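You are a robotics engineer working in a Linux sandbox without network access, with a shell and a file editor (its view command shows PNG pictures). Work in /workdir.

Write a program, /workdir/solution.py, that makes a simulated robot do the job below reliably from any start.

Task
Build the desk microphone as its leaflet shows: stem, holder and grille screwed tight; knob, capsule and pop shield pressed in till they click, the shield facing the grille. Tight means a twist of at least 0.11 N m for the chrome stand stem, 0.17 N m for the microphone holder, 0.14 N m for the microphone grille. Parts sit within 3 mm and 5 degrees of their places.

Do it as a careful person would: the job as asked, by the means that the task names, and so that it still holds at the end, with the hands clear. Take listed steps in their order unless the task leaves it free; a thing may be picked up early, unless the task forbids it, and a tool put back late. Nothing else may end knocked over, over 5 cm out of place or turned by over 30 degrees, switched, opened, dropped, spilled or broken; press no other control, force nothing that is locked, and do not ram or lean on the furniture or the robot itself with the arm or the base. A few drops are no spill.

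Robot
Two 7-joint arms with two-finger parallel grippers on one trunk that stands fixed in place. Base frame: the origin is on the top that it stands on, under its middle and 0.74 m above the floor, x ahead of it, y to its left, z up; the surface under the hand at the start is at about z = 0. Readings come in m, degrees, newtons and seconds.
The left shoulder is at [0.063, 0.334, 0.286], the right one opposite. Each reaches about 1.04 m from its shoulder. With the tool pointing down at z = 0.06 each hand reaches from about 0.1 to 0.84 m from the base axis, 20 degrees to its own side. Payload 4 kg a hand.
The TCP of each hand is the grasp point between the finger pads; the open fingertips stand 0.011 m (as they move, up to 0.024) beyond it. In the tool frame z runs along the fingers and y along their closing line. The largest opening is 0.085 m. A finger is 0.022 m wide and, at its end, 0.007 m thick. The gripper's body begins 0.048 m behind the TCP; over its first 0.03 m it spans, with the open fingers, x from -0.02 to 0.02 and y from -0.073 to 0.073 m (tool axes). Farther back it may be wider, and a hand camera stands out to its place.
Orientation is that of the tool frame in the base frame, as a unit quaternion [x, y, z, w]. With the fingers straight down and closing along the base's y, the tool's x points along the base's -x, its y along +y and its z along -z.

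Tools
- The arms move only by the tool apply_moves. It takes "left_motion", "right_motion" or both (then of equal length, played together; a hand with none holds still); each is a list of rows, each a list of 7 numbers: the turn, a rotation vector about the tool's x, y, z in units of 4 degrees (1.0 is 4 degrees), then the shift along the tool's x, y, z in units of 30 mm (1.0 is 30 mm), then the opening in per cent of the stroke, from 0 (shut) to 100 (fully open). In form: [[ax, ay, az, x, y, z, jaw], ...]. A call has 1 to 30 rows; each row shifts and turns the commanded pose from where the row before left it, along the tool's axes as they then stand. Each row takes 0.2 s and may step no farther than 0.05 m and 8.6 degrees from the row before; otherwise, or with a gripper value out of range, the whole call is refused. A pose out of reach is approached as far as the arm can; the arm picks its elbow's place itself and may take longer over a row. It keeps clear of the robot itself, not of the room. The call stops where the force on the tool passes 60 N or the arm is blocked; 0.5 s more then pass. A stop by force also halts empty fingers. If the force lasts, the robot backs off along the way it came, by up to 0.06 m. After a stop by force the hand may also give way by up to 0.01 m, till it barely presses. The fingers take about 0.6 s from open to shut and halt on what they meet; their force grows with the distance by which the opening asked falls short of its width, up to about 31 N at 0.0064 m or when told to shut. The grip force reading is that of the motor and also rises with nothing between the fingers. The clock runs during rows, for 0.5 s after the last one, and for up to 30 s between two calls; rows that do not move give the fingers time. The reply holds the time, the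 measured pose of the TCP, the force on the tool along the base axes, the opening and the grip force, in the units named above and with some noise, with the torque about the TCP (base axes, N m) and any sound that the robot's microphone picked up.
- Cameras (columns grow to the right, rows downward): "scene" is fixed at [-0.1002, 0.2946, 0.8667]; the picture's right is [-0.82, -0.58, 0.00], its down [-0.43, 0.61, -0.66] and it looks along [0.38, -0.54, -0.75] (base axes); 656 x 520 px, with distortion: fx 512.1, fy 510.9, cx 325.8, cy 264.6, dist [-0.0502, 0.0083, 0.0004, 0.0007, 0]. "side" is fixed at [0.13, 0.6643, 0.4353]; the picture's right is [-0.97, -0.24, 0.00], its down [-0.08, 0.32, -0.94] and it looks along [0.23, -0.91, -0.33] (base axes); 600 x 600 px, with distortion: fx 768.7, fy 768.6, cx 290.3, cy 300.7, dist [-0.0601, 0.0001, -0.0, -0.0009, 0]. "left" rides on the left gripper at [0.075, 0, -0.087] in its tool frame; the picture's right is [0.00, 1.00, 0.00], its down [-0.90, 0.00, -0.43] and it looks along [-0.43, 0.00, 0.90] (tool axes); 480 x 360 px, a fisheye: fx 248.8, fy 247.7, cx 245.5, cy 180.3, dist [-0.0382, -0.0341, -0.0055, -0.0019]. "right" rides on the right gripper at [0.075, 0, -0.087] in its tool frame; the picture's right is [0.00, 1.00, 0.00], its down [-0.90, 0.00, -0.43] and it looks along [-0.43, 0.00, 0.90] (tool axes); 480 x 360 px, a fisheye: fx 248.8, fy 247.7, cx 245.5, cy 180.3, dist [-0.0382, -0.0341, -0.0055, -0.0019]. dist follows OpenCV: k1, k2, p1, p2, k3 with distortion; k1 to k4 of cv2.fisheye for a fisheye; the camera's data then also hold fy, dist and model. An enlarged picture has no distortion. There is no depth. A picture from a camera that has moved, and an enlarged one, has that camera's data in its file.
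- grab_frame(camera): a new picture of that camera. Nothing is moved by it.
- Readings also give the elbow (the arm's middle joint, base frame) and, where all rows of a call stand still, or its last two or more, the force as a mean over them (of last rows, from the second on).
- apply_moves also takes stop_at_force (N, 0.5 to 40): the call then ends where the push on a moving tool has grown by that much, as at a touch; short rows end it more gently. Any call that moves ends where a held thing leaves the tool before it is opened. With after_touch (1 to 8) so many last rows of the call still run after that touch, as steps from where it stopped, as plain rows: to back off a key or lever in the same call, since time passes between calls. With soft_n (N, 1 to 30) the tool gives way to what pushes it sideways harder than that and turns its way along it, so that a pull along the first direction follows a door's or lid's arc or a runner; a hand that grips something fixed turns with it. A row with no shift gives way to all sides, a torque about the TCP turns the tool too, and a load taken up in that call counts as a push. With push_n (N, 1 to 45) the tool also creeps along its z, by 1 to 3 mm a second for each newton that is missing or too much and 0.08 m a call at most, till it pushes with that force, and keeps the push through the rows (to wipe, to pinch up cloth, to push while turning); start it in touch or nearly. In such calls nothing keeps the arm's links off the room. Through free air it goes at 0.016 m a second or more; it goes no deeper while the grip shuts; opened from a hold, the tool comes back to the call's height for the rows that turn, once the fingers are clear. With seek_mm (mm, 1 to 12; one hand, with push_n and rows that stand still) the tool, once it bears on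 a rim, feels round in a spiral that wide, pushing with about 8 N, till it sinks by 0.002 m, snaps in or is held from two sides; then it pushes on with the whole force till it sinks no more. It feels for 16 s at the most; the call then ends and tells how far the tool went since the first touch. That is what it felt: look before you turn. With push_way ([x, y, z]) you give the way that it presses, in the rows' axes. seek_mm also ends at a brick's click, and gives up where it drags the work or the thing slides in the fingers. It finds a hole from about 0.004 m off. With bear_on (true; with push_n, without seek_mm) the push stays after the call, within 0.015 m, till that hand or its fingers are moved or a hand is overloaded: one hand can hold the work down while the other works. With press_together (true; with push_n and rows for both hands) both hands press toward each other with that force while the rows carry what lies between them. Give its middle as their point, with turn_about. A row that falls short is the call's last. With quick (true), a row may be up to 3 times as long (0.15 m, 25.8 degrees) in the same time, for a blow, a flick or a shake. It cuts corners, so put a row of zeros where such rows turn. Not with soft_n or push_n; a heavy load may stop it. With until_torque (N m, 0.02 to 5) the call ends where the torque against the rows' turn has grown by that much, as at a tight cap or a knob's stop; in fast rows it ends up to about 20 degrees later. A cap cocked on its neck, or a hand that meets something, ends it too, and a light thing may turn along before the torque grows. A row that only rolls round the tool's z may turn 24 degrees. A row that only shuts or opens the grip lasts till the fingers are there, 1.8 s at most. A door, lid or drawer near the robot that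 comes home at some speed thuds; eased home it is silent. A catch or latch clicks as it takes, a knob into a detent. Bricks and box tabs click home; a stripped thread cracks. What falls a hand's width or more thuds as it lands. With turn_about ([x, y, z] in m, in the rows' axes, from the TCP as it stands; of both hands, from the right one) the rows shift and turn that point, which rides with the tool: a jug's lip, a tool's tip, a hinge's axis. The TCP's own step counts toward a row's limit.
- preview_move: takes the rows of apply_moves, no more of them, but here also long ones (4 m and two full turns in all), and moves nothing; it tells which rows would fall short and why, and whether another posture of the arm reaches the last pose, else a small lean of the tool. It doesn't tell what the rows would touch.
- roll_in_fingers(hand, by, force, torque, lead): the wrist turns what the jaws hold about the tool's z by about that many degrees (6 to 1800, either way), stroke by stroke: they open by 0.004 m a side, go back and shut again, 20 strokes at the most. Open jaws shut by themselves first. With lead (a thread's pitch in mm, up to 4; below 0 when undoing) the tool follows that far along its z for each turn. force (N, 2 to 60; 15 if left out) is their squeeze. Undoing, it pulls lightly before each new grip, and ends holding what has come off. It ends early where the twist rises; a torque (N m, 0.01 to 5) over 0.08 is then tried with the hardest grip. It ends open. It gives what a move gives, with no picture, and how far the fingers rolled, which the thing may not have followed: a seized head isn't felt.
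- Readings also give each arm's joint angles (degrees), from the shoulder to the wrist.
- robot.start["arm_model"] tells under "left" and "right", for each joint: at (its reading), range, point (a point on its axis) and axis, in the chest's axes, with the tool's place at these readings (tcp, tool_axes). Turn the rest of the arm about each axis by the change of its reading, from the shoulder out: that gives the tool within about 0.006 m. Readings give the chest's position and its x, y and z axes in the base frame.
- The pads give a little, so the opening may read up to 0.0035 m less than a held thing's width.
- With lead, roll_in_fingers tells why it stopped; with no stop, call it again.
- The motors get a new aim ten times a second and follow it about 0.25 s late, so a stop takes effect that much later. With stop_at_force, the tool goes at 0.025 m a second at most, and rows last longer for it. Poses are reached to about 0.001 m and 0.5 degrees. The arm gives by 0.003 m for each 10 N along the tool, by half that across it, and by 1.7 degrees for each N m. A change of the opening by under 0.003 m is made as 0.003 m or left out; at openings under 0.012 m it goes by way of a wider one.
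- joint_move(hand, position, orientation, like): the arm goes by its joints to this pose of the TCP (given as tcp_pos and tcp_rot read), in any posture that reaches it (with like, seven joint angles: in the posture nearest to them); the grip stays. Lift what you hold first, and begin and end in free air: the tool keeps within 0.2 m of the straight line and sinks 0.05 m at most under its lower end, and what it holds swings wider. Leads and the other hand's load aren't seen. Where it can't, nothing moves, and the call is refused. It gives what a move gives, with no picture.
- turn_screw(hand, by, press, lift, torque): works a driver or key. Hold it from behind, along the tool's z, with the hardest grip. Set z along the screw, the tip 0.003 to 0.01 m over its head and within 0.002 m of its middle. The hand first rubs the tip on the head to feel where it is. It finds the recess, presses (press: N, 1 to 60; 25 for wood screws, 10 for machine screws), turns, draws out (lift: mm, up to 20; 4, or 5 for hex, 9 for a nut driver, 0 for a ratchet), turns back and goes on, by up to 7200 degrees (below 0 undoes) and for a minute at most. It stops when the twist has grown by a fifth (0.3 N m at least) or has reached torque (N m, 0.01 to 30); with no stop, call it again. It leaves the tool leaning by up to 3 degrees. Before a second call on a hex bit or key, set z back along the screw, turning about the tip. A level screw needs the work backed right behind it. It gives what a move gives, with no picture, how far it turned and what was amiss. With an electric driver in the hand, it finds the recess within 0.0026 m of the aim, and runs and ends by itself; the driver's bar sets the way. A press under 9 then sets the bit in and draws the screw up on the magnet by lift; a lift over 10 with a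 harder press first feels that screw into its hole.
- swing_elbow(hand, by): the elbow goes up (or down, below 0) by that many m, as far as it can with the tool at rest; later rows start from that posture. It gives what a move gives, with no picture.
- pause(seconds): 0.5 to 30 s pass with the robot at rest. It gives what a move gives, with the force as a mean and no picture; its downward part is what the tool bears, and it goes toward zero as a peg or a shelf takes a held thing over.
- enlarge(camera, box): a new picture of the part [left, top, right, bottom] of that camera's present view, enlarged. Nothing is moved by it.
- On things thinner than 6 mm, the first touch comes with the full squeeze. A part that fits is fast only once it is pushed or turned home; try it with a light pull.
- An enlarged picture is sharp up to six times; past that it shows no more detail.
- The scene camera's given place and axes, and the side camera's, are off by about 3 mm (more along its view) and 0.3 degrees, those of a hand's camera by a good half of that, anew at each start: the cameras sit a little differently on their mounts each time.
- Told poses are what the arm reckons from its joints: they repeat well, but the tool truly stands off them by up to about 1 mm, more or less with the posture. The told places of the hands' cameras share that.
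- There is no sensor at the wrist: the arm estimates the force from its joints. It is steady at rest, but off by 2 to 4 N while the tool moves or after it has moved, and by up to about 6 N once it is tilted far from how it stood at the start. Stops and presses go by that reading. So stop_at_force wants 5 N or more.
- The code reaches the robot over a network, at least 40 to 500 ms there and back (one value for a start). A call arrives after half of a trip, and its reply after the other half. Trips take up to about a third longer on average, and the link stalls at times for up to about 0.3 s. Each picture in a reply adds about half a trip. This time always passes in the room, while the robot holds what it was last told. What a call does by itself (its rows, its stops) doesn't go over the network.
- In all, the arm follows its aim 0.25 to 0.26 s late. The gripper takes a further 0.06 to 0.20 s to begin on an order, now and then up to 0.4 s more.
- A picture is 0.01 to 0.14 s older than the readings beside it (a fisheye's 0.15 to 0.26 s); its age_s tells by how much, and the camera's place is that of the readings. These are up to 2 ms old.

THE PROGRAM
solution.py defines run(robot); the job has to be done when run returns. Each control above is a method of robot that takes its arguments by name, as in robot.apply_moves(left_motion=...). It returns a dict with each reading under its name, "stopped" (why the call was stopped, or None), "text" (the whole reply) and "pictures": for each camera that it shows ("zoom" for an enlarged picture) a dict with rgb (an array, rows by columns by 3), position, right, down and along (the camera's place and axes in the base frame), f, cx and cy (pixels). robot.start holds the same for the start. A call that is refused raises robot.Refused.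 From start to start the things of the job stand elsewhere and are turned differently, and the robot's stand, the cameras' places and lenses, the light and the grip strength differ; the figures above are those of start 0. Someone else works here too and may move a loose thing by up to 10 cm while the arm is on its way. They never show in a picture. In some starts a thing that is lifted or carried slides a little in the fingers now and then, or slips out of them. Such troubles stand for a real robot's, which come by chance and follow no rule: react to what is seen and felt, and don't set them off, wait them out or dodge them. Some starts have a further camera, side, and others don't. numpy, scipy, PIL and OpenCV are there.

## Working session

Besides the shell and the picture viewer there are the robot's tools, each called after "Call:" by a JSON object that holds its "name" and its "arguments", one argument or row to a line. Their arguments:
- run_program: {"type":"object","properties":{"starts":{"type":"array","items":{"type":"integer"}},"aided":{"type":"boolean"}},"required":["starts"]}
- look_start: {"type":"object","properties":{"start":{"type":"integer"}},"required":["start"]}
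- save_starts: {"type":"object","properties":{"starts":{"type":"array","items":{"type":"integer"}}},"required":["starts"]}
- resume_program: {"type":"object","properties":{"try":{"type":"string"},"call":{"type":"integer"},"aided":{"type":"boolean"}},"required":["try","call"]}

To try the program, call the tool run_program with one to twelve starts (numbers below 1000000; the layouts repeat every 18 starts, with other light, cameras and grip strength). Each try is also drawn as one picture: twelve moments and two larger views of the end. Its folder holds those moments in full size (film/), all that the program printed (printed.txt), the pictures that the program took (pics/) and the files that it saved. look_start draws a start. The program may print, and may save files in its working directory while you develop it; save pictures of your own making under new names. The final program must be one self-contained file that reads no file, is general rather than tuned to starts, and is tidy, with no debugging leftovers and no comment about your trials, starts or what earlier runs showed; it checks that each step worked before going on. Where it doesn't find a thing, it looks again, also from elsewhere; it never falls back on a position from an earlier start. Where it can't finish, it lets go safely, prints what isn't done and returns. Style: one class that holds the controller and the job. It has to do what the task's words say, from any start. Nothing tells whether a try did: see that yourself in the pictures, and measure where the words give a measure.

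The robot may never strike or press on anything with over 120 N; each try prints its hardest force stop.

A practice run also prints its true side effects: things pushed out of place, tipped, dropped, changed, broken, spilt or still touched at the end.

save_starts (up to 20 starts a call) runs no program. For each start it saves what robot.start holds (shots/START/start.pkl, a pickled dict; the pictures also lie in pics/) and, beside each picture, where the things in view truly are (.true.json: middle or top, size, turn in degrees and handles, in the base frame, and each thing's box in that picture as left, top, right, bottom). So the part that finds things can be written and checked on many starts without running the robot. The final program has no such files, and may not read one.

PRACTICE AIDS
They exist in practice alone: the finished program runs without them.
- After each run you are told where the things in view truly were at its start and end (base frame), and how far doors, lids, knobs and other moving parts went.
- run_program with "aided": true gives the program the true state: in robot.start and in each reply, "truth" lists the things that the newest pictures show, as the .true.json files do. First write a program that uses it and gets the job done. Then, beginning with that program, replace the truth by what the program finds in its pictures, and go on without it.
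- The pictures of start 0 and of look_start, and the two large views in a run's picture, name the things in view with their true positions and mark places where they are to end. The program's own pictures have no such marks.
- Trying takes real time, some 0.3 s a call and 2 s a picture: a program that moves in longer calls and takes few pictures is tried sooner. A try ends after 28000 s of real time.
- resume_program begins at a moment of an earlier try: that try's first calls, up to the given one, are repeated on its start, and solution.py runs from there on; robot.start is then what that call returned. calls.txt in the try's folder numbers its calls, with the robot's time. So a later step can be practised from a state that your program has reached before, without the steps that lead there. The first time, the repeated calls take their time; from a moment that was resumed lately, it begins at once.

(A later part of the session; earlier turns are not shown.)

Call:
{"name": "run_program", "arguments": {
  "starts": [2016,2017,2018,2019,2020,2021,2022,2023],
  "aided": false
}}

```text
start 2016: the program ran to its end; ended at 1368 s after 661 calls; force stops 0; side effects: none; picture: runs/027_start2016/film.png
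truly, at the start (base frame, m): teal microphone body middle [0.182, -0.075, 0.047], turned 81.0 degrees; orange channel ring middle [0.1, -0.044, 0.006], turned 101.0 degrees; chrome stand stem middle [0.451, -0.193, 0.01], turned -101.0 degrees; microphone holder middle [0.211, 0.092, 0.035], turned -107.0 degrees; gold capsule middle [0.267, -0.474, 0.014], turned 172.0 degrees; microphone grille middle [0.169, -0.381, 0.02], turned 134.0 degrees; orange gain knob middle [0.453, -0.338, 0.009], turned 48.0 degrees; pop shield middle [0.377, -0.382, 0.129], turned -90.0 degrees; microphone leaflet middle [0.602, -0.155, 0.133], turned -91.0 degrees; microphone base middle [0.335, -0.15, 0.028], turned -90.0 degrees; microphone board middle [0.32, -0.15, 0.013], turned -90.0 degrees
truly, at the end (base frame, m): teal microphone body middle [0.335, -0.15, 0.15], turned 166.0 degrees; orange channel ring middle [0.335, -0.15, 0.139], turned 99.0 degrees; chrome stand stem middle [0.335, -0.15, 0.064], turned -72.0 degrees; microphone holder middle [0.335, -0.15, 0.11], turned -106.0 degrees; gold capsule middle [0.335, -0.15, 0.202], turned -21.0 degrees; microphone grille middle [0.335, -0.15, 0.214], turned 87.0 degrees; orange gain knob middle [0.295, -0.202, 0.043], turned 47.0 degrees; pop shield middle [0.273, -0.15, 0.135], turned -90.0 degrees
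truly, parts that move: door lever turns from 0 (shut) to 40 (open) degrees: -0 at the start, -0 to -0 on the way, -0 at the end
The microphone is built.

start 2017: the program ran to its end; ended at 1493 s after 692 calls; force stops 0; side effects: none; picture: runs/027_start2017/film.png
truly, at the start (base frame, m): teal microphone body middle [0.264, 0.325, 0.047], turned -160.0 degrees; orange channel ring middle [0.444, 0.261, 0.015], turned 160.0 degrees; chrome stand stem middle [0.155, 0.146, 0.01], turned 172.0 degrees; microphone holder middle [0.305, 0.244, 0.035], turned 28.0 degrees; gold capsule middle [0.347, -0.315, 0.014], turned 82.0 degrees; microphone grille middle [0.47, -0.129, 0.026], turned 7.0 degrees; orange gain knob middle [0.162, -0.154, 0.009], turned 99.0 degrees; pop shield middle [0.377, -0.232, 0.129], turned -90.0 degrees; microphone leaflet middle [0.59, -0.011, 0.133], turned -91.0 degrees; microphone base middle [0.335, 0.0, 0.028], turned -90.0 degrees; microphone board middle [0.32, 0.0, 0.013], turned -90.0 degrees; blue shorts middle [0.476, 0.478, 0.034], its own corners (two of the hem, then the upper outer ends) [[0.485, 0.527, 0.001], [0.366, 0.52, 0.001], [0.354, 0.413, 0.004], [0.503, 0.387, 0.003]], the middle of its top edge [0.398, 0.458, 0.001], 18% lying open
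truly, at the end (base frame, m): teal microphone body middle [0.335, 0.0, 0.15], turned -101.0 degrees; orange channel ring middle [0.335, 0.0, 0.139], turned 128.0 degrees; chrome stand stem middle [0.335, 0.0, 0.064], turned -116.0 degrees; microphone holder middle [0.335, 0.0, 0.11], turned 85.0 degrees; gold capsule middle [0.335, 0.0, 0.202], turned -132.0 degrees; microphone grille middle [0.335, 0.0, 0.214], turned -180.0 degrees; orange gain knob middle [0.295, -0.052, 0.043], turned -82.0 degrees; pop shield middle [0.273, 0.0, 0.135], turned -90.0 degrees
The microphone is built.

start 2018: the program ran to its end; ended at 1491 s after 730 calls; force stops 0; side effects: none; picture: runs/027_start2018/film.png
truly, at the start (base frame, m): teal microphone body middle [0.142, 0.199, 0.021], turned -87.0 degrees; orange channel ring middle [0.194, 0.054, 0.015], turned 161.0 degrees; chrome stand stem middle [0.424, -0.179, 0.022], turned -43.0 degrees; microphone holder middle [0.308, 0.106, 0.035], turned 174.0 degrees; gold capsule middle [0.452, -0.27, 0.014], turned 104.0 degrees; microphone grille middle [0.176, -0.263, 0.021], turned -94.0 degrees; orange gain knob middle [0.339, -0.38, 0.009], turned 147.0 degrees; pop shield middle [0.377, -0.282, 0.129], turned -90.0 degrees; microphone leaflet middle [0.59, -0.041, 0.133], turned -92.0 degrees; microphone base middle [0.335, -0.05, 0.028], turned -90.0 degrees; microphone board middle [0.32, -0.05, 0.013], turned -90.0 degrees
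truly, at the end (base frame, m): teal microphone body middle [0.336, -0.048, 0.15], turned 51.0 degrees; orange channel ring middle [0.335, -0.049, 0.139], turned 12.0 degrees; chrome stand stem middle [0.336, -0.049, 0.064], turned -62.0 degrees; microphone holder middle [0.336, -0.049, 0.11], turned -158.0 degrees; gold capsule middle [0.336, -0.048, 0.202], turned -28.0 degrees; microphone grille middle [0.336, -0.048, 0.214], turned -172.0 degrees; orange gain knob middle [0.296, -0.101, 0.043], turned -169.0 degrees; pop shield middle [0.274, -0.049, 0.135], turned -90.0 degrees
The microphone is built.

start 2019: the program ran to its end; ended at 1358 s after 662 calls; force stops 0; side effects: none; picture: runs/027_start2019/film.png
truly, at the start (base frame, m): teal microphone body middle [0.316, 0.116, 0.059], turned -7.0 degrees; orange channel ring middle [0.38, 0.125, 0.018], turned -90.0 degrees; chrome stand stem middle [0.394, 0.289, 0.022], turned -75.0 degrees; microphone holder middle [0.281, 0.207, 0.035], turned -46.0 degrees; gold capsule middle [0.185, -0.234, 0.014], turned -145.0 degrees; microphone grille middle [0.381, -0.137, 0.033], turned 63.0 degrees; orange gain knob middle [0.392, -0.298, 0.021], turned -59.0 degrees; pop shield middle [0.377, -0.232, 0.129], turned -90.0 degrees; microphone leaflet middle [0.574, 0.022, 0.133], turned -88.0 degrees; microphone base middle [0.335, 0.0, 0.028], turned -90.0 degrees; microphone board middle [0.32, 0.0, 0.013], turned -90.0 degrees; blue shorts middle [0.476, 0.478, 0.034], its own corners (two of the hem, then the upper outer ends) [[0.485, 0.527, 0.001], [0.366, 0.52, 0.001], [0.354, 0.413, 0.004], [0.503, 0.387, 0.003]], the middle of its top edge [0.398, 0.458, 0.001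], 18% lying open
truly, at the end (base frame, m): teal microphone body middle [0.336, 0.001, 0.15], turned -138.0 degrees; orange channel ring middle [0.335, 0.0, 0.139], turned -77.0 degrees; chrome stand stem middle [0.335, 0.0, 0.064], turned 13.0 degrees; microphone holder middle [0.335, 0.0, 0.11], turned -15.0 degrees; gold capsule middle [0.336, 0.001, 0.202], turned 69.0 degrees; microphone grille middle [0.336, 0.001, 0.214], turned -52.0 degrees; orange gain knob middle [0.295, -0.052, 0.043], turned -126.0 degrees; pop shield middle [0.273, 0.0, 0.135], turned -90.0 degrees
The microphone is built.

start 2020: the program ran to its end; ended at 1900 s after 919 calls; force stops 0; side effects: none; picture: runs/027_start2020/film.png
truly, at the start (base frame, m): teal microphone body middle [0.13, 0.123, 0.047], turned 155.0 degrees; orange channel ring middle [0.373, 0.199, 0.018], turned -88.0 degrees; chrome stand stem middle [0.428, -0.035, 0.01], turned 147.0 degrees; microphone holder middle [0.266, 0.227, 0.035], turned 45.0 degrees; gold capsule middle [0.416, -0.16, 0.012], turned -87.0 degrees; microphone grille middle [0.193, -0.17, 0.033], turned 126.0 degrees; orange gain knob middle [0.11, -0.152, 0.009], turned 76.0 degrees; pop shield middle [0.327, -0.232, 0.129], turned -90.0 degrees; microphone leaflet middle [0.552, 0.029, 0.133], turned -93.0 degrees; microphone base middle [0.285, 0.0, 0.028], turned -90.0 degrees; microphone board middle [0.27, 0.0, 0.013], turned -90.0 degrees
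truly, at the end (base frame, m): teal microphone body middle [0.285, 0.001, 0.15], turned -96.0 degrees; orange channel ring middle [0.285, 0.0, 0.139], turned -105.0 degrees; chrome stand stem middle [0.285, 0.001, 0.064], turned 1.0 degrees; microphone holder middle [0.285, 0.001, 0.11], turned 119.0 degrees; gold capsule middle [0.285, 0.001, 0.202], turned -26.0 degrees; microphone grille middle [0.285, 0.001, 0.214], turned 134.0 degrees; orange gain knob middle [0.245, -0.051, 0.043], turned 105.0 degrees; pop shield middle [0.223, 0.001, 0.135], turned -90.0 degrees
Trouble with the grille: a part slipped out of the fingers.
Trouble with the grille: a part slipped out of the fingers.
The microphone is built.

start 2021: the program ran to its end; ended at 1467 s after 749 calls; force stops 0; side effects: none; picture: runs/027_start2021/film.png
truly, at the start (base frame, m): teal microphone body middle [0.087, 0.159, 0.021], turned 92.0 degrees; orange channel ring middle [0.315, 0.167, 0.018], turned 68.0 degrees; chrome stand stem middle [0.253, 0.279, 0.013], turned 21.0 degrees; microphone holder middle [0.124, -0.073, 0.023], turned -84.0 degrees; gold capsule middle [0.378, -0.306, 0.026], turned 96.0 degrees; microphone grille middle [0.175, -0.298, 0.033], turned -151.0 degrees; orange gain knob middle [0.282, -0.231, 0.021], turned 155.0 degrees; pop shield middle [0.327, -0.282, 0.129], turned -90.0 degrees; microphone leaflet middle [0.532, -0.044, 0.133], turned -94.0 degrees; microphone base middle [0.285, -0.05, 0.028], turned -90.0 degrees; microphone board middle [0.27, -0.05, 0.013], turned -90.0 degrees; blue shorts middle [0.426, 0.428, 0.034], its own corners (two of the hem, then the upper outer ends) [[0.435, 0.477, 0.001], [0.316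, 0.47, 0.001], [0.304, 0.363, 0.004], [0.453, 0.337, 0.003]], the middle of its top edge [0.348, 0.408, 0.001], 18% lying open
truly, at the end (base frame, m): teal microphone body middle [0.285, -0.049, 0.15], turned -1.0 degrees; orange channel ring middle [0.285, -0.049, 0.139], turned 52.0 degrees; chrome stand stem middle [0.285, -0.049, 0.064], turned 41.0 degrees; microphone holder middle [0.285, -0.049, 0.11], turned 48.0 degrees; gold capsule middle [0.285, -0.049, 0.202], turned -170.0 degrees; microphone grille middle [0.285, -0.049, 0.214], turned 22.0 degrees; orange gain knob middle [0.244, -0.1, 0.043], turned 102.0 degrees; pop shield middle [0.223, -0.048, 0.135], turned -91.0 degrees
truly, parts that move: door lever turns from 0 (shut) to 40 (open) degrees: -0 at the start, -0 to -0 on the way, -0 at the end
The microphone is built.

start 2022: the program ran to its end; ended at 1431 s after 683 calls; force stops 0; side effects: none; picture: runs/027_start2022/film.png
truly, at the start (base frame, m): teal microphone body middle [0.127, 0.0, 0.021], turned -94.0 degrees; orange channel ring middle [0.129, -0.132, 0.006], turned -17.0 degrees; chrome stand stem middle [0.21, 0.145, 0.021], turned 31.0 degrees; microphone holder middle [0.25, 0.242, 0.035], turned -126.0 degrees; gold capsule middle [0.314, -0.211, 0.026], turned -19.0 degrees; microphone grille middle [0.309, -0.325, 0.033], turned 166.0 degrees; orange gain knob middle [0.258, -0.262, 0.021], turned 45.0 degrees; pop shield middle [0.377, -0.282, 0.129], turned -90.0 degrees; microphone leaflet middle [0.594, -0.062, 0.133], turned -89.0 degrees; microphone base middle [0.335, -0.05, 0.028], turned -90.0 degrees; microphone board middle [0.32, -0.05, 0.013], turned -90.0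 degrees
truly, at the end (base frame, m): teal microphone body middle [0.335, -0.05, 0.15], turned -57.0 degrees; orange channel ring middle [0.335, -0.05, 0.139], turned 102.0 degrees; chrome stand stem middle [0.335, -0.05, 0.064], turned 156.0 degrees; microphone holder middle [0.335, -0.05, 0.11], turned -129.0 degrees; gold capsule middle [0.335, -0.05, 0.202], turned -44.0 degrees; microphone grille middle [0.335, -0.05, 0.214], turned -47.0 degrees; orange gain knob middle [0.295, -0.102, 0.043], turned 89.0 degrees; pop shield middle [0.273, -0.05, 0.135], turned -90.0 degrees
truly, parts that move: door lever turns from 0 (shut) to 40 (open) degrees: -0 at the start, -0 to -0 on the way, -0 at the end
The microphone is built.

start 2023: the program ran to its end; ended at 1318 s after 642 calls; force stops 0; side effects: none; picture: runs/027_start2023/film.png
truly, at the start (base frame, m): teal microphone body middle [0.153, 0.168, 0.047], turned 130.0 degrees; orange channel ring middle [0.209, -0.042, 0.018], turned -101.0 degrees; chrome stand stem middle [0.217, 0.242, 0.021], turned -90.0 degrees; microphone holder middle [0.243, 0.353, 0.025], turned -4.0 degrees; gold capsule middle [0.168, -0.227, 0.014], turned -157.0 degrees; microphone grille middle [0.226, -0.2, 0.033], turned -169.0 degrees; orange gain knob middle [0.306, -0.296, 0.021], turned -39.0 degrees; pop shield middle [0.377, -0.232, 0.129], turned -90.0 degrees; microphone leaflet middle [0.592, -0.012, 0.133], turned -86.0 degrees; microphone base middle [0.335, 0.0, 0.028], turned -90.0 degrees; microphone board middle [0.32, 0.0, 0.013], turned -90.0 degrees
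truly, at the end (base frame, m): teal microphone body middle [0.336, 0.001, 0.15], turned 66.0 degrees; orange channel ring middle [0.335, 0.0, 0.139], turned -88.0 degrees; chrome stand stem middle [0.336, 0.0, 0.064], turned 89.0 degrees; microphone holder middle [0.336, 0.0, 0.11], turned 172.0 degrees; gold capsule middle [0.336, 0.001, 0.202], turned -86.0 degrees; microphone grille middle [0.336, 0.001, 0.214], turned -88.0 degrees; orange gain knob middle [0.295, -0.051, 0.043], turned 64.0 degrees; pop shield middle [0.274, 0.001, 0.135], turned -90.0 degrees
The microphone is built.
```

```bash
cd /workdir && ls -d runs/027* && tail -5 solution.py && md5sum solution.py && wc -l solution.py && ls runs/027_start2020 && head -5 runs/027_start2020/calls.txt && cat runs/027_start2020/printed.txt
```

```text
runs/027_start2016
runs/027_start2017
runs/027_start2018
runs/027_start2019
runs/027_start2020
runs/027_start2021
runs/027_start2022
runs/027_start2023
        print(f"Not done: fitting the {', '.join(undone)}." if undone else "The microphone is built.")


def run(robot):
    MicrophoneBuilder(robot).build()
23ec32b16f6f92ffbcbfc6659294d5ef  solution.py
2110 solution.py
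calls.txt
film
film.png
pics
printed.txt
solution.py
1 1.5 s apply_moves
2 4.4 s joint_move
3 7.2 s joint_move
4 15.2 s joint_move
5 16.5 s pause
Trouble with the grille: a part slipped out of the fingers.
Trouble with the grille: a part slipped out of the fingers.
The microphone is built.
```

View /workdir/runs/027_start2020/film.png

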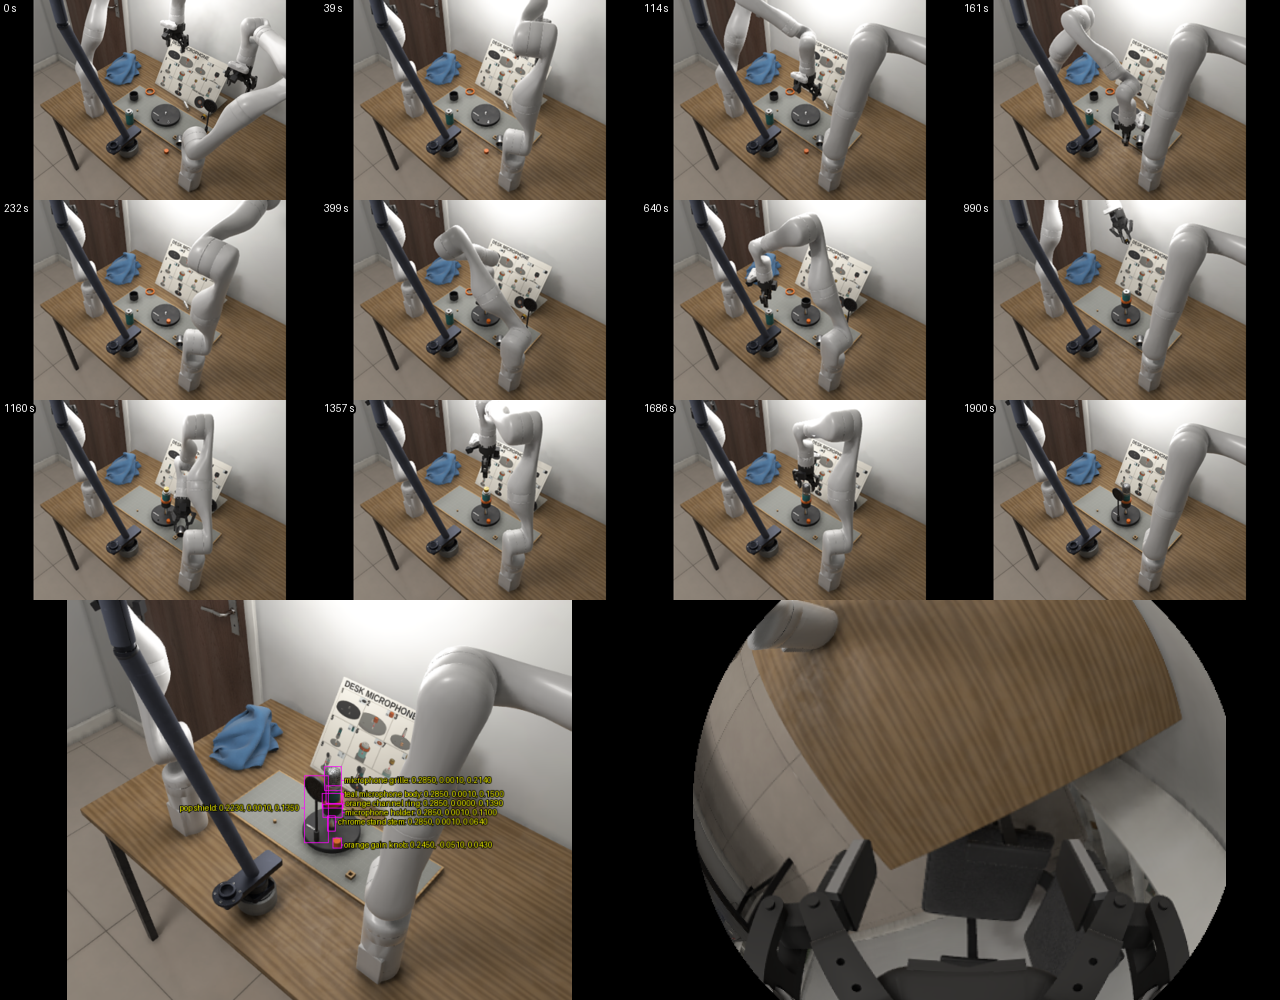

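Call:
{"name": "run_program", "arguments": {
  "starts": [2024,2025,2026,2027,2028,2029,2030,2031],
  "aided": false
}}

```text
start 2024: the program ran to its end; ended at 1664 s after 708 calls; force stops 0; side effects: none; picture: runs/028_start2024/film.png
truly, at the start (base frame, m): teal microphone body middle [0.213, 0.257, 0.059], turned 24.0 degrees; orange channel ring middle [0.202, 0.155, 0.017], turned 84.0 degrees; chrome stand stem middle [0.277, 0.267, 0.022], turned -69.0 degrees; microphone holder middle [0.184, -0.005, 0.023], turned -75.0 degrees; gold capsule middle [0.433, -0.256, 0.026], turned -152.0 degrees; microphone grille middle [0.215, -0.212, 0.032], turned -122.0 degrees; orange gain knob middle [0.286, -0.316, 0.009], turned 148.0 degrees; pop shield middle [0.377, -0.232, 0.129], turned -90.0 degrees; microphone base middle [0.335, 0.0, 0.028], turned -90.0 degrees; microphone leaflet middle [0.584, -0.029, 0.133], turned -91.0 degrees; microphone board middle [0.32, 0.0, 0.013], turned -90.0 degrees; blue shorts middle [0.476, 0.478, 0.034], its own corners (two of the hem, then the upper outer ends) [[0.485, 0.527, 0.001], [0.366, 0.52, 0.001], [0.354, 0.413, 0.004], [0.503, 0.387, 0.003]], the middle of its top edge [0.398, 0.458, 0.001], 18% lying open
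truly, at the end (base frame, m): teal microphone body middle [0.334, -0.001, 0.15], turned 132.0 degrees; orange channel ring middle [0.334, -0.001, 0.139], turned 82.0 degrees; chrome stand stem middle [0.334, -0.001, 0.064], turned -18.0 degrees; microphone holder middle [0.334, -0.001, 0.11], turned 24.0 degrees; gold capsule middle [0.334, -0.001, 0.202], turned -114.0 degrees; microphone grille middle [0.334, -0.001, 0.214], turned -163.0 degrees; orange gain knob middle [0.292, -0.052, 0.043], turned -139.0 degrees; pop shield middle [0.272, 0.001, 0.135], turned -91.0 degrees
The microphone is built.

start 2025: the program ran to its end; ended at 1486 s after 764 calls; force stops 0; side effects: none; picture: runs/028_start2025/film.png
truly, at the start (base frame, m): teal microphone body middle [0.138, -0.221, 0.021], turned 90.0 degrees; orange channel ring middle [0.356, 0.087, 0.018], turned 72.0 degrees; chrome stand stem middle [0.189, 0.026, 0.016], turned 151.0 degrees; microphone holder middle [0.209, 0.099, 0.035], turned 12.0 degrees; gold capsule middle [0.159, -0.334, 0.014], turned -46.0 degrees; microphone grille middle [0.379, -0.51, 0.021], turned 156.0 degrees; orange gain knob middle [0.216, -0.369, 0.021], turned 129.0 degrees; pop shield middle [0.377, -0.382, 0.129], turned -90.0 degrees; microphone leaflet middle [0.572, -0.16, 0.133], turned -91.0 degrees; microphone base middle [0.335, -0.15, 0.028], turned -90.0 degrees; microphone board middle [0.32, -0.15, 0.013], turned -90.0 degrees
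truly, at the end (base frame, m): teal microphone body middle [0.335, -0.15, 0.15], turned 101.0 degrees; orange channel ring middle [0.335, -0.15, 0.139], turned 57.0 degrees; chrome stand stem middle [0.335, -0.15, 0.064], turned -20.0 degrees; microphone holder middle [0.335, -0.15, 0.11], turned 7.0 degrees; gold capsule middle [0.335, -0.15, 0.202], turned -92.0 degrees; microphone grille middle [0.335, -0.15, 0.214], turned -38.0 degrees; orange gain knob middle [0.295, -0.202, 0.043], turned -156.0 degrees; pop shield middle [0.273, -0.15, 0.135], turned -89.0 degrees
truly, parts that move: door lever turns from 0 (shut) to 40 (open) degrees: -0 at the start, -0 to -0 on the way, -0 at the end
Trouble with the grille: the grille is no longer where it was.
The microphone is built.

start 2026: the program ran to its end; ended at 2201 s after 1098 calls; force stops 0; side effects: none; picture: runs/028_start2026/film.png
truly, at the start (base frame, m): teal microphone body middle [0.256, -0.014, 0.059], turned -11.0 degrees; orange channel ring middle [0.076, -0.217, 0.006], turned -175.0 degrees; chrome stand stem middle [0.421, -0.264, 0.01], turned 171.0 degrees; microphone holder middle [0.126, 0.076, 0.023], turned -115.0 degrees; gold capsule middle [0.178, -0.428, 0.026], turned 53.0 degrees; microphone grille middle [0.171, -0.329, 0.033], turned 58.0 degrees; orange gain knob middle [0.266, -0.48, 0.009], turned 97.0 degrees; pop shield middle [0.327, -0.382, 0.129], turned -90.0 degrees; microphone leaflet middle [0.53, -0.168, 0.133], turned -91.0 degrees; microphone base middle [0.285, -0.15, 0.028], turned -90.0 degrees; microphone board middle [0.27, -0.15, 0.013], turned -90.0 degrees
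truly, at the end (base frame, m): teal microphone body middle [0.286, -0.15, 0.15], turned -177.0 degrees; orange channel ring middle [0.285, -0.15, 0.139], turned -119.0 degrees; chrome stand stem middle [0.285, -0.15, 0.064], turned -167.0 degrees; microphone holder middle [0.285, -0.15, 0.11], turned -119.0 degrees; gold capsule middle [0.286, -0.15, 0.202], turned -65.0 degrees; microphone grille middle [0.286, -0.15, 0.214], turned -71.0 degrees; orange gain knob middle [0.245, -0.202, 0.043], turned 172.0 degrees; pop shield middle [0.223, -0.15, 0.135], turned -90.0 degrees
Trouble with the knob: the pads did not close on the knob.
Trouble with the stem: the stem slipped out of the fingers.
Trouble with the stem: a part slipped out of the fingers.
The microphone is built.

start 2027: the program ran to its end; ended at 1450 s after 620 calls; force stops 0; side effects: none; picture: runs/028_start2027/film.png
truly, at the start (base frame, m): teal microphone body middle [0.183, -0.023, 0.047], turned -134.0 degrees; orange channel ring middle [0.124, 0.069, 0.006], turned 84.0 degrees; chrome stand stem middle [0.337, 0.124, 0.022], turned 81.0 degrees; microphone holder middle [0.236, 0.221, 0.035], turned 71.0 degrees; gold capsule middle [0.317, -0.241, 0.026], turned -90.0 degrees; microphone grille middle [0.227, -0.262, 0.033], turned -167.0 degrees; orange gain knob middle [0.461, -0.244, 0.009], turned 94.0 degrees; pop shield middle [0.377, -0.282, 0.129], turned -90.0 degrees; microphone leaflet middle [0.6, -0.071, 0.133], turned -90.0 degrees; microphone base middle [0.335, -0.05, 0.028], turned -90.0 degrees; microphone board middle [0.32, -0.05, 0.013], turned -90.0 degrees; blue shorts middle [0.476, 0.428, 0.034], its own corners (two of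 the hem, then the upper outer ends) [[0.485, 0.477, 0.001], [0.366, 0.47, 0.001], [0.354, 0.363, 0.004], [0.503, 0.337, 0.003]], the middle of its top edge [0.398, 0.408, 0.001], 18% lying open
truly, at the end (base frame, m): teal microphone body middle [0.335, -0.049, 0.15], turned 39.0 degrees; orange channel ring middle [0.335, -0.05, 0.139], turned 82.0 degrees; chrome stand stem middle [0.335, -0.05, 0.064], turned -117.0 degrees; microphone holder middle [0.335, -0.05, 0.11], turned 11.0 degrees; gold capsule middle [0.335, -0.049, 0.202], turned -82.0 degrees; microphone grille middle [0.335, -0.049, 0.214], turned -128.0 degrees; orange gain knob middle [0.295, -0.102, 0.043], turned 93.0 degrees; pop shield middle [0.273, -0.05, 0.135], turned -90.0 degrees
The microphone is built.

start 2028: the program ran to its end; ended at 1602 s after 830 calls; force stops 0; side effects: none; picture: runs/028_start2028/film.png
truly, at the start (base frame, m): teal microphone body middle [0.199, 0.219, 0.059], turned 24.0 degrees; orange channel ring middle [0.253, 0.416, 0.006], turned -159.0 degrees; chrome stand stem middle [0.104, -0.072, 0.01], turned -143.0 degrees; microphone holder middle [0.127, 0.135, 0.023], turned -58.0 degrees; gold capsule middle [0.365, -0.115, 0.026], turned -79.0 degrees; microphone grille middle [0.22, -0.232, 0.033], turned -87.0 degrees; orange gain knob middle [0.287, -0.263, 0.009], turned -178.0 degrees; pop shield middle [0.328, -0.179, 0.129], turned -89.0 degrees; microphone leaflet middle [0.54, 0.049, 0.133], turned -93.0 degrees; microphone base middle [0.285, 0.05, 0.028], turned -90.0 degrees; microphone board middle [0.27, 0.05, 0.013], turned -90.0 degrees; blue shorts middle [0.426, 0.528, 0.034], its own corners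 (two of the hem, then the upper outer ends) [[0.435, 0.577, 0.001], [0.316, 0.57, 0.001], [0.304, 0.463, 0.004], [0.453, 0.437, 0.003]], the middle of its top edge [0.348, 0.508, 0.001], 18% lying open
truly, at the end (base frame, m): teal microphone body middle [0.285, 0.05, 0.15], turned 135.0 degrees; orange channel ring middle [0.285, 0.05, 0.139], turned -106.0 degrees; chrome stand stem middle [0.285, 0.05, 0.064], turned -101.0 degrees; microphone holder middle [0.285, 0.05, 0.11], turned -46.0 degrees; gold capsule middle [0.285, 0.05, 0.202], turned 104.0 degrees; microphone grille middle [0.285, 0.05, 0.214], turned 38.0 degrees; orange gain knob middle [0.245, -0.002, 0.043], turned 176.0 degrees; pop shield middle [0.223, 0.05, 0.135], turned -90.0 degrees
truly, parts that move: door lever turns from 0 (shut) to 40 (open) degrees: -0 at the start, -0 to -0 on the way, -0 at the end
The microphone is built.

start 2029: the program ran to its end; ended at 1437 s after 720 calls; force stops 0; side effects: none; picture: runs/028_start2029/film.png
truly, at the start (base frame, m): teal microphone body middle [0.392, 0.177, 0.059], turned -56.0 degrees; orange channel ring middle [0.308, 0.19, 0.018], turned -139.0 degrees; chrome stand stem middle [0.463, 0.107, 0.01], turned -8.0 degrees; microphone holder middle [0.223, 0.201, 0.035], turned -109.0 degrees; gold capsule middle [0.274, -0.213, 0.026], turned 127.0 degrees; microphone grille middle [0.524, -0.357, 0.021], turned 140.0 degrees; orange gain knob middle [0.366, -0.348, 0.021], turned 24.0 degrees; pop shield middle [0.377, -0.282, 0.129], turned -90.0 degrees; microphone leaflet middle [0.603, -0.054, 0.133], turned -89.0 degrees; microphone base middle [0.335, -0.05, 0.028], turned -90.0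 degrees; microphone board middle [0.32, -0.05, 0.013], turned -90.0 degrees
truly, at the end (base frame, m): teal microphone body middle [0.335, -0.049, 0.15], turned -95.0 degrees; orange channel ring middle [0.335, -0.049, 0.139], turned -140.0 degrees; chrome stand stem middle [0.335, -0.05, 0.064], turned 60.0 degrees; microphone holder middle [0.335, -0.05, 0.11], turned -87.0 degrees; gold capsule middle [0.335, -0.049, 0.202], turned -77.0 degrees; microphone grille middle [0.335, -0.049, 0.214], turned 140.0 degrees; orange gain knob middle [0.295, -0.102, 0.043], turned 2.0 degrees; pop shield middle [0.273, -0.049, 0.135], turned -90.0 degrees
The microphone is built.

start 2030: the program ran to its end; ended at 1874 s after 785 calls; force stops 0; side effects: none; picture: runs/028_start2030/film.png
truly, at the start (base frame, m): teal microphone body middle [0.314, 0.261, 0.059], turned 41.0 degrees; orange channel ring middle [0.167, 0.287, 0.016], turned 170.0 degrees; chrome stand stem middle [0.1, 0.185, 0.01], turned -16.0 degrees; microphone holder middle [0.11, -0.02, 0.023], turned 15.0 degrees; gold capsule middle [0.183, -0.228, 0.026], turned 65.0 degrees; microphone grille middle [0.352, -0.14, 0.033], turned 171.0 degrees; orange gain knob middle [0.25, -0.21, 0.021], turned 141.0 degrees; pop shield middle [0.327, -0.232, 0.129], turned -90.0 degrees; microphone leaflet middle [0.526, 0.01, 0.133], turned -95.0 degrees; microphone base middle [0.285, 0.0, 0.028], turned -90.0 degrees; microphone board middle [0.27, 0.0, 0.013], turned -90.0 degrees; blue shorts middle [0.426, 0.478, 0.034], its own corners (two of the hem, then the upper outer ends) [[0.435, 0.527, 0.001], [0.316, 0.52, 0.001], [0.304, 0.413, 0.004], [0.453, 0.387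, 0.003]], the middle of its top edge [0.348, 0.458, 0.001], 18% lying open
truly, at the end (base frame, m): teal microphone body middle [0.286, 0.0, 0.15], turned -120.0 degrees; orange channel ring middle [0.285, 0.0, 0.139], turned 116.0 degrees; chrome stand stem middle [0.285, 0.0, 0.064], turned -16.0 degrees; microphone holder middle [0.285, 0.0, 0.11], turned -167.0 degrees; gold capsule middle [0.286, 0.0, 0.202], turned -156.0 degrees; microphone grille middle [0.286, 0.0, 0.214], turned -162.0 degrees; orange gain knob middle [0.245, -0.052, 0.043], turned -99.0 degrees; pop shield middle [0.223, 0.0, 0.135], turned -90.0 degrees
Trouble with the grille: the pads did not close on the grille.
Trouble with the grille: the right hand finds no way to the body.
The microphone is built.

start 2031: the program ran to its end; ended at 1399 s after 687 calls; force stops 0; side effects: none; picture: runs/028_start2031/film.png
truly, at the start (base frame, m): teal microphone body middle [0.49, 0.244, 0.021], turned -77.0 degrees; orange channel ring middle [0.316, 0.291, 0.018], turned -10.0 degrees; chrome stand stem middle [0.159, 0.066, 0.01], turned -78.0 degrees; microphone holder middle [0.182, 0.136, 0.023], turned 53.0 degrees; gold capsule middle [0.177, -0.148, 0.014], turned -116.0 degrees; microphone grille middle [0.269, -0.177, 0.033], turned -162.0 degrees; orange gain knob middle [0.293, -0.276, 0.021], turned 93.0 degrees; pop shield middle [0.377, -0.232, 0.129], turned -90.0 degrees; microphone leaflet middle [0.597, -0.002, 0.133], turned -89.0 degrees; microphone base middle [0.335, 0.0, 0.028], turned -90.0 degrees; microphone board middle [0.32, 0.0, 0.013], turned -90.0 degrees
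truly, at the end (base frame, m): teal microphone body middle [0.335, 0.0, 0.15], turned -35.0 degrees; orange channel ring middle [0.335, 0.0, 0.139], turned -149.0 degrees; chrome stand stem middle [0.335, 0.0, 0.064], turned 48.0 degrees; microphone holder middle [0.335, 0.0, 0.11], turned 53.0 degrees; gold capsule middle [0.335, 0.0, 0.202], turned -52.0 degrees; microphone grille middle [0.335, 0.0, 0.214], turned -77.0 degrees; orange gain knob middle [0.295, -0.052, 0.043], turned -162.0 degrees; pop shield middle [0.273, 0.0, 0.135], turned -90.0 degrees
Trouble with the grille: the grille is no longer where it was.
The microphone is built.
```

```bash
cd /workdir && md5sum solution.py runs/028_start2030/solution.py && for d in runs/027_start* runs/028_start*; do echo $d $(grep roll_in $d/calls.txt | awk '{printf "%s@%d ", $1, $2}'); done; ls runs/028_start2030/film; ls runs/028_start2030/pics | tail -60 | tr '\n' ' '
```

```text
23ec32b16f6f92ffbcbfc6659294d5ef  solution.py
23ec32b16f6f92ffbcbfc6659294d5ef  runs/028_start2030/solution.py
runs/027_start2016 231@442 232@480 272@591 273@634 571@1175 588@1256
runs/027_start2017 205@425 206@463 255@602 256@641 596@1272 613@1363
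runs/027_start2018 211@430 212@468 258@582 259@623 633@1291 645@1364
runs/027_start2019 253@481 254@520 307@653 308@695 566@1155 578@1231
runs/027_start2020 186@399 187@437 234@563 235@605 818@1685 835@1763
runs/027_start2021 247@464 248@502 295@619 296@661 650@1267 667@1345
runs/027_start2022 198@418 199@457 250@579 251@620 587@1223 599@1296
runs/027_start2023 197@383 198@422 300@633 301@675 550@1118 563@1194
runs/028_start2024 261@588 262@627 311@779 312@821 607@1411 624@1507
runs/028_start2025 195@387 196@425 240@537 241@579 668@1307 686@1373
runs/028_start2026 562@1053 563@1092 616@1232 617@1273 1004@1992 1021@2071
runs/028_start2027 207@469 208@507 259@642 260@684 522@1203 539@1299
runs/028_start2028 330@595 331@633 383@771 384@811 729@1401 746@1478
runs/028_start2029 321@602 322@632 368@746 369@798 619@1236 636@1317
runs/028_start2030 221@540 222@579 283@739 284@779 633@1508 690@1675 702@1723
runs/028_start2031 186@364 187@403 230@534 231@567 594@1195 611@1286
00_0s.png
01_44s.png
02_123s.png
03_207s.png
04_290s.png
05_404s.png
06_615s.png
07_864s.png
08_1131s.png
09_1394s.png
10_1677s.png
11_1874s.png
710_zoom.json 710_zoom.png 711_zoom.json 711_zoom.png 712_zoom.json 712_zoom.png 715_zoom.json 715_zoom.png 716_zoom.json 716_zoom.png 717_zoom.json 717_zoom.png 718_zoom.json 718_zoom.png 721_zoom.json 721_zoom.png 722_zoom.json 722_zoom.png 723_zoom.json 723_zoom.png 724_zoom.json 724_zoom.png 730_zoom.json 730_zoom.png 731_zoom.json 731_zoom.png 734_zoom.json 734_zoom.png 735_zoom.json 735_zoom.png 739_zoom.json 739_zoom.png 752_zoom.json 752_zoom.png 768_zoom.json 768_zoom.png 771_zoom.json 771_zoom.png 775_zoom.json 775_zoom.png 776_zoom.json 776_zoom.png 779_zoom.json 779_zoom.png 780_zoom.json 780_zoom.png 787_zoom.json 787_zoom.png 799_zoom.json 799_zoom.png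 805_zoom.json 805_zoom.png 812_zoom.json 812_zoom.png 813_zoom.json 813_zoom.png 837_zoom.json 837_zoom.png 841_zoom.json 841_zoom.png 
```

View /workdir/runs/028_start2030/film.png

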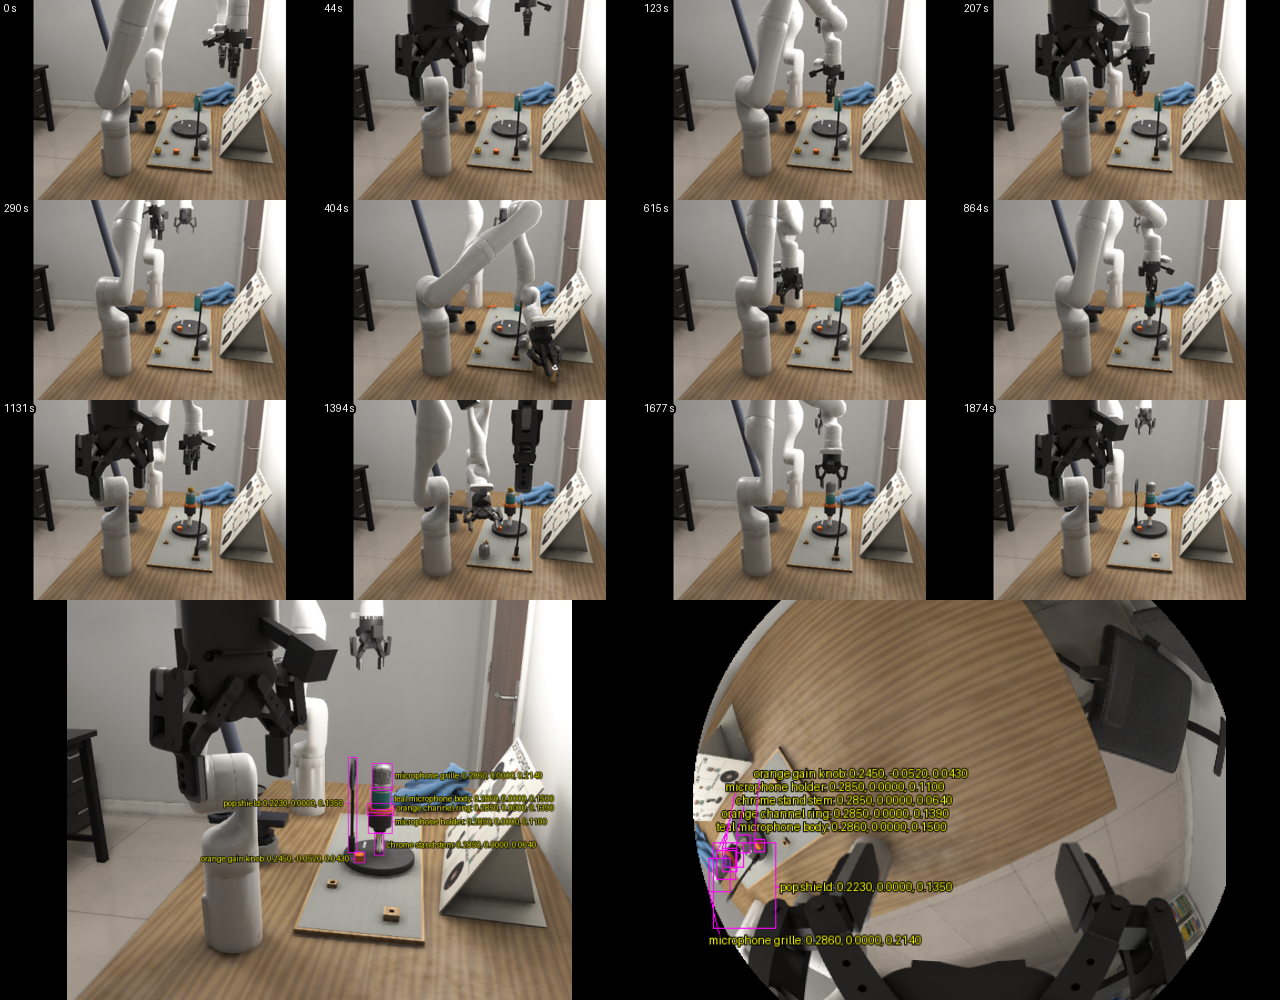

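Call:
{"name": "run_program", "arguments": {
  "starts": [2032,2033],
  "aided": false
}}

```text
start 2032: the program ran to its end; ended at 1655 s after 763 calls; force stops 0; side effects: none; picture: runs/029_start2032/film.png
truly, at the start (base frame, m): teal microphone body middle [0.488, 0.339, 0.021], turned 96.0 degrees; orange channel ring middle [0.149, 0.235, 0.006], turned 118.0 degrees; chrome stand stem middle [0.177, -0.109, 0.01], turned 45.0 degrees; microphone holder middle [0.353, 0.293, 0.035], turned -52.0 degrees; gold capsule middle [0.467, -0.163, 0.012], turned -89.0 degrees; microphone grille middle [0.168, -0.198, 0.021], turned -42.0 degrees; orange gain knob middle [0.259, -0.287, 0.021], turned 58.0 degrees; pop shield middle [0.377, -0.232, 0.129], turned -90.0 degrees; microphone leaflet middle [0.615, 0.025, 0.133], turned -92.0 degrees; microphone base middle [0.335, 0.0, 0.028], turned -90.0 degrees; microphone board middle [0.32, 0.0, 0.013], turned -90.0 degrees
truly, at the end (base frame, m): teal microphone body middle [0.336, 0.0, 0.15], turned 8.0 degrees; orange channel ring middle [0.336, 0.0, 0.139], turned -60.0 degrees; chrome stand stem middle [0.336, 0.0, 0.064], turned -74.0 degrees; microphone holder middle [0.336, 0.0, 0.11], turned 37.0 degrees; gold capsule middle [0.336, 0.0, 0.202], turned 81.0 degrees; microphone grille middle [0.336, 0.0, 0.214], turned -58.0 degrees; orange gain knob middle [0.296, -0.052, 0.043], turned 132.0 degrees; pop shield middle [0.274, 0.0, 0.135], turned -90.0 degrees
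The microphone is built.

start 2033: the program ran to its end; ended at 1336 s after 671 calls; force stops 0; side effects: none; picture: runs/029_start2033/film.png
truly, at the start (base frame, m): teal microphone body middle [0.313, 0.24, 0.059], turned -175.0 degrees; orange channel ring middle [0.225, 0.208, 0.018], turned 39.0 degrees; chrome stand stem middle [0.46, 0.135, 0.01], turned 40.0 degrees; microphone holder middle [0.364, 0.325, 0.035], turned 170.0 degrees; gold capsule middle [0.427, -0.159, 0.026], turned -166.0 degrees; microphone grille middle [0.274, -0.142, 0.033], turned 119.0 degrees; orange gain knob middle [0.291, -0.273, 0.009], turned -97.0 degrees; pop shield middle [0.377, -0.182, 0.129], turned -90.0 degrees; microphone leaflet middle [0.585, 0.05, 0.133], turned -90.0 degrees; microphone base middle [0.335, 0.05, 0.028], turned -90.0 degrees; microphone board middle [0.32, 0.05, 0.013], turned -90.0 degrees
truly, at the end (base frame, m): teal microphone body middle [0.334, 0.051, 0.15], turned 14.0 degrees; orange channel ring middle [0.334, 0.05, 0.139], turned -54.0 degrees; chrome stand stem middle [0.335, 0.051, 0.064], turned -45.0 degrees; microphone holder middle [0.335, 0.051, 0.11], turned 36.0 degrees; gold capsule middle [0.334, 0.051, 0.202], turned 152.0 degrees; microphone grille middle [0.334, 0.051, 0.214], turned 93.0 degrees; orange gain knob middle [0.294, -0.001, 0.043], turned -23.0 degrees; pop shield middle [0.273, 0.051, 0.135], turned -90.0 degrees
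The microphone is built.
```

```bash
cd /workdir && md5sum solution.py && md5sum runs/02[789]_start*/solution.py | awk '{print $1}' | sort | uniq -c && grep -H -v '^The microphone is built' runs/02[789]_start*/printed.txt; grep -l '^The microphone is built' runs/02[789]_start*/printed.txt | wc -l
```

```text
23ec32b16f6f92ffbcbfc6659294d5ef  solution.py
     18 23ec32b16f6f92ffbcbfc6659294d5ef
runs/027_start2020/printed.txt:Trouble with the grille: a part slipped out of the fingers.
runs/027_start2020/printed.txt:Trouble with the grille: a part slipped out of the fingers.
runs/028_start2025/printed.txt:Trouble with the grille: the grille is no longer where it was.
runs/028_start2026/printed.txt:Trouble with the knob: the pads did not close on the knob.
runs/028_start2026/printed.txt:Trouble with the stem: the stem slipped out of the fingers.
runs/028_start2026/printed.txt:Trouble with the stem: a part slipped out of the fingers.
runs/028_start2030/printed.txt:Trouble with the grille: the pads did not close on the grille.
runs/028_start2030/printed.txt:Trouble with the grille: the right hand finds no way to the body.
runs/028_start2031/printed.txt:Trouble with the grille: the grille is no longer where it was.
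18
```

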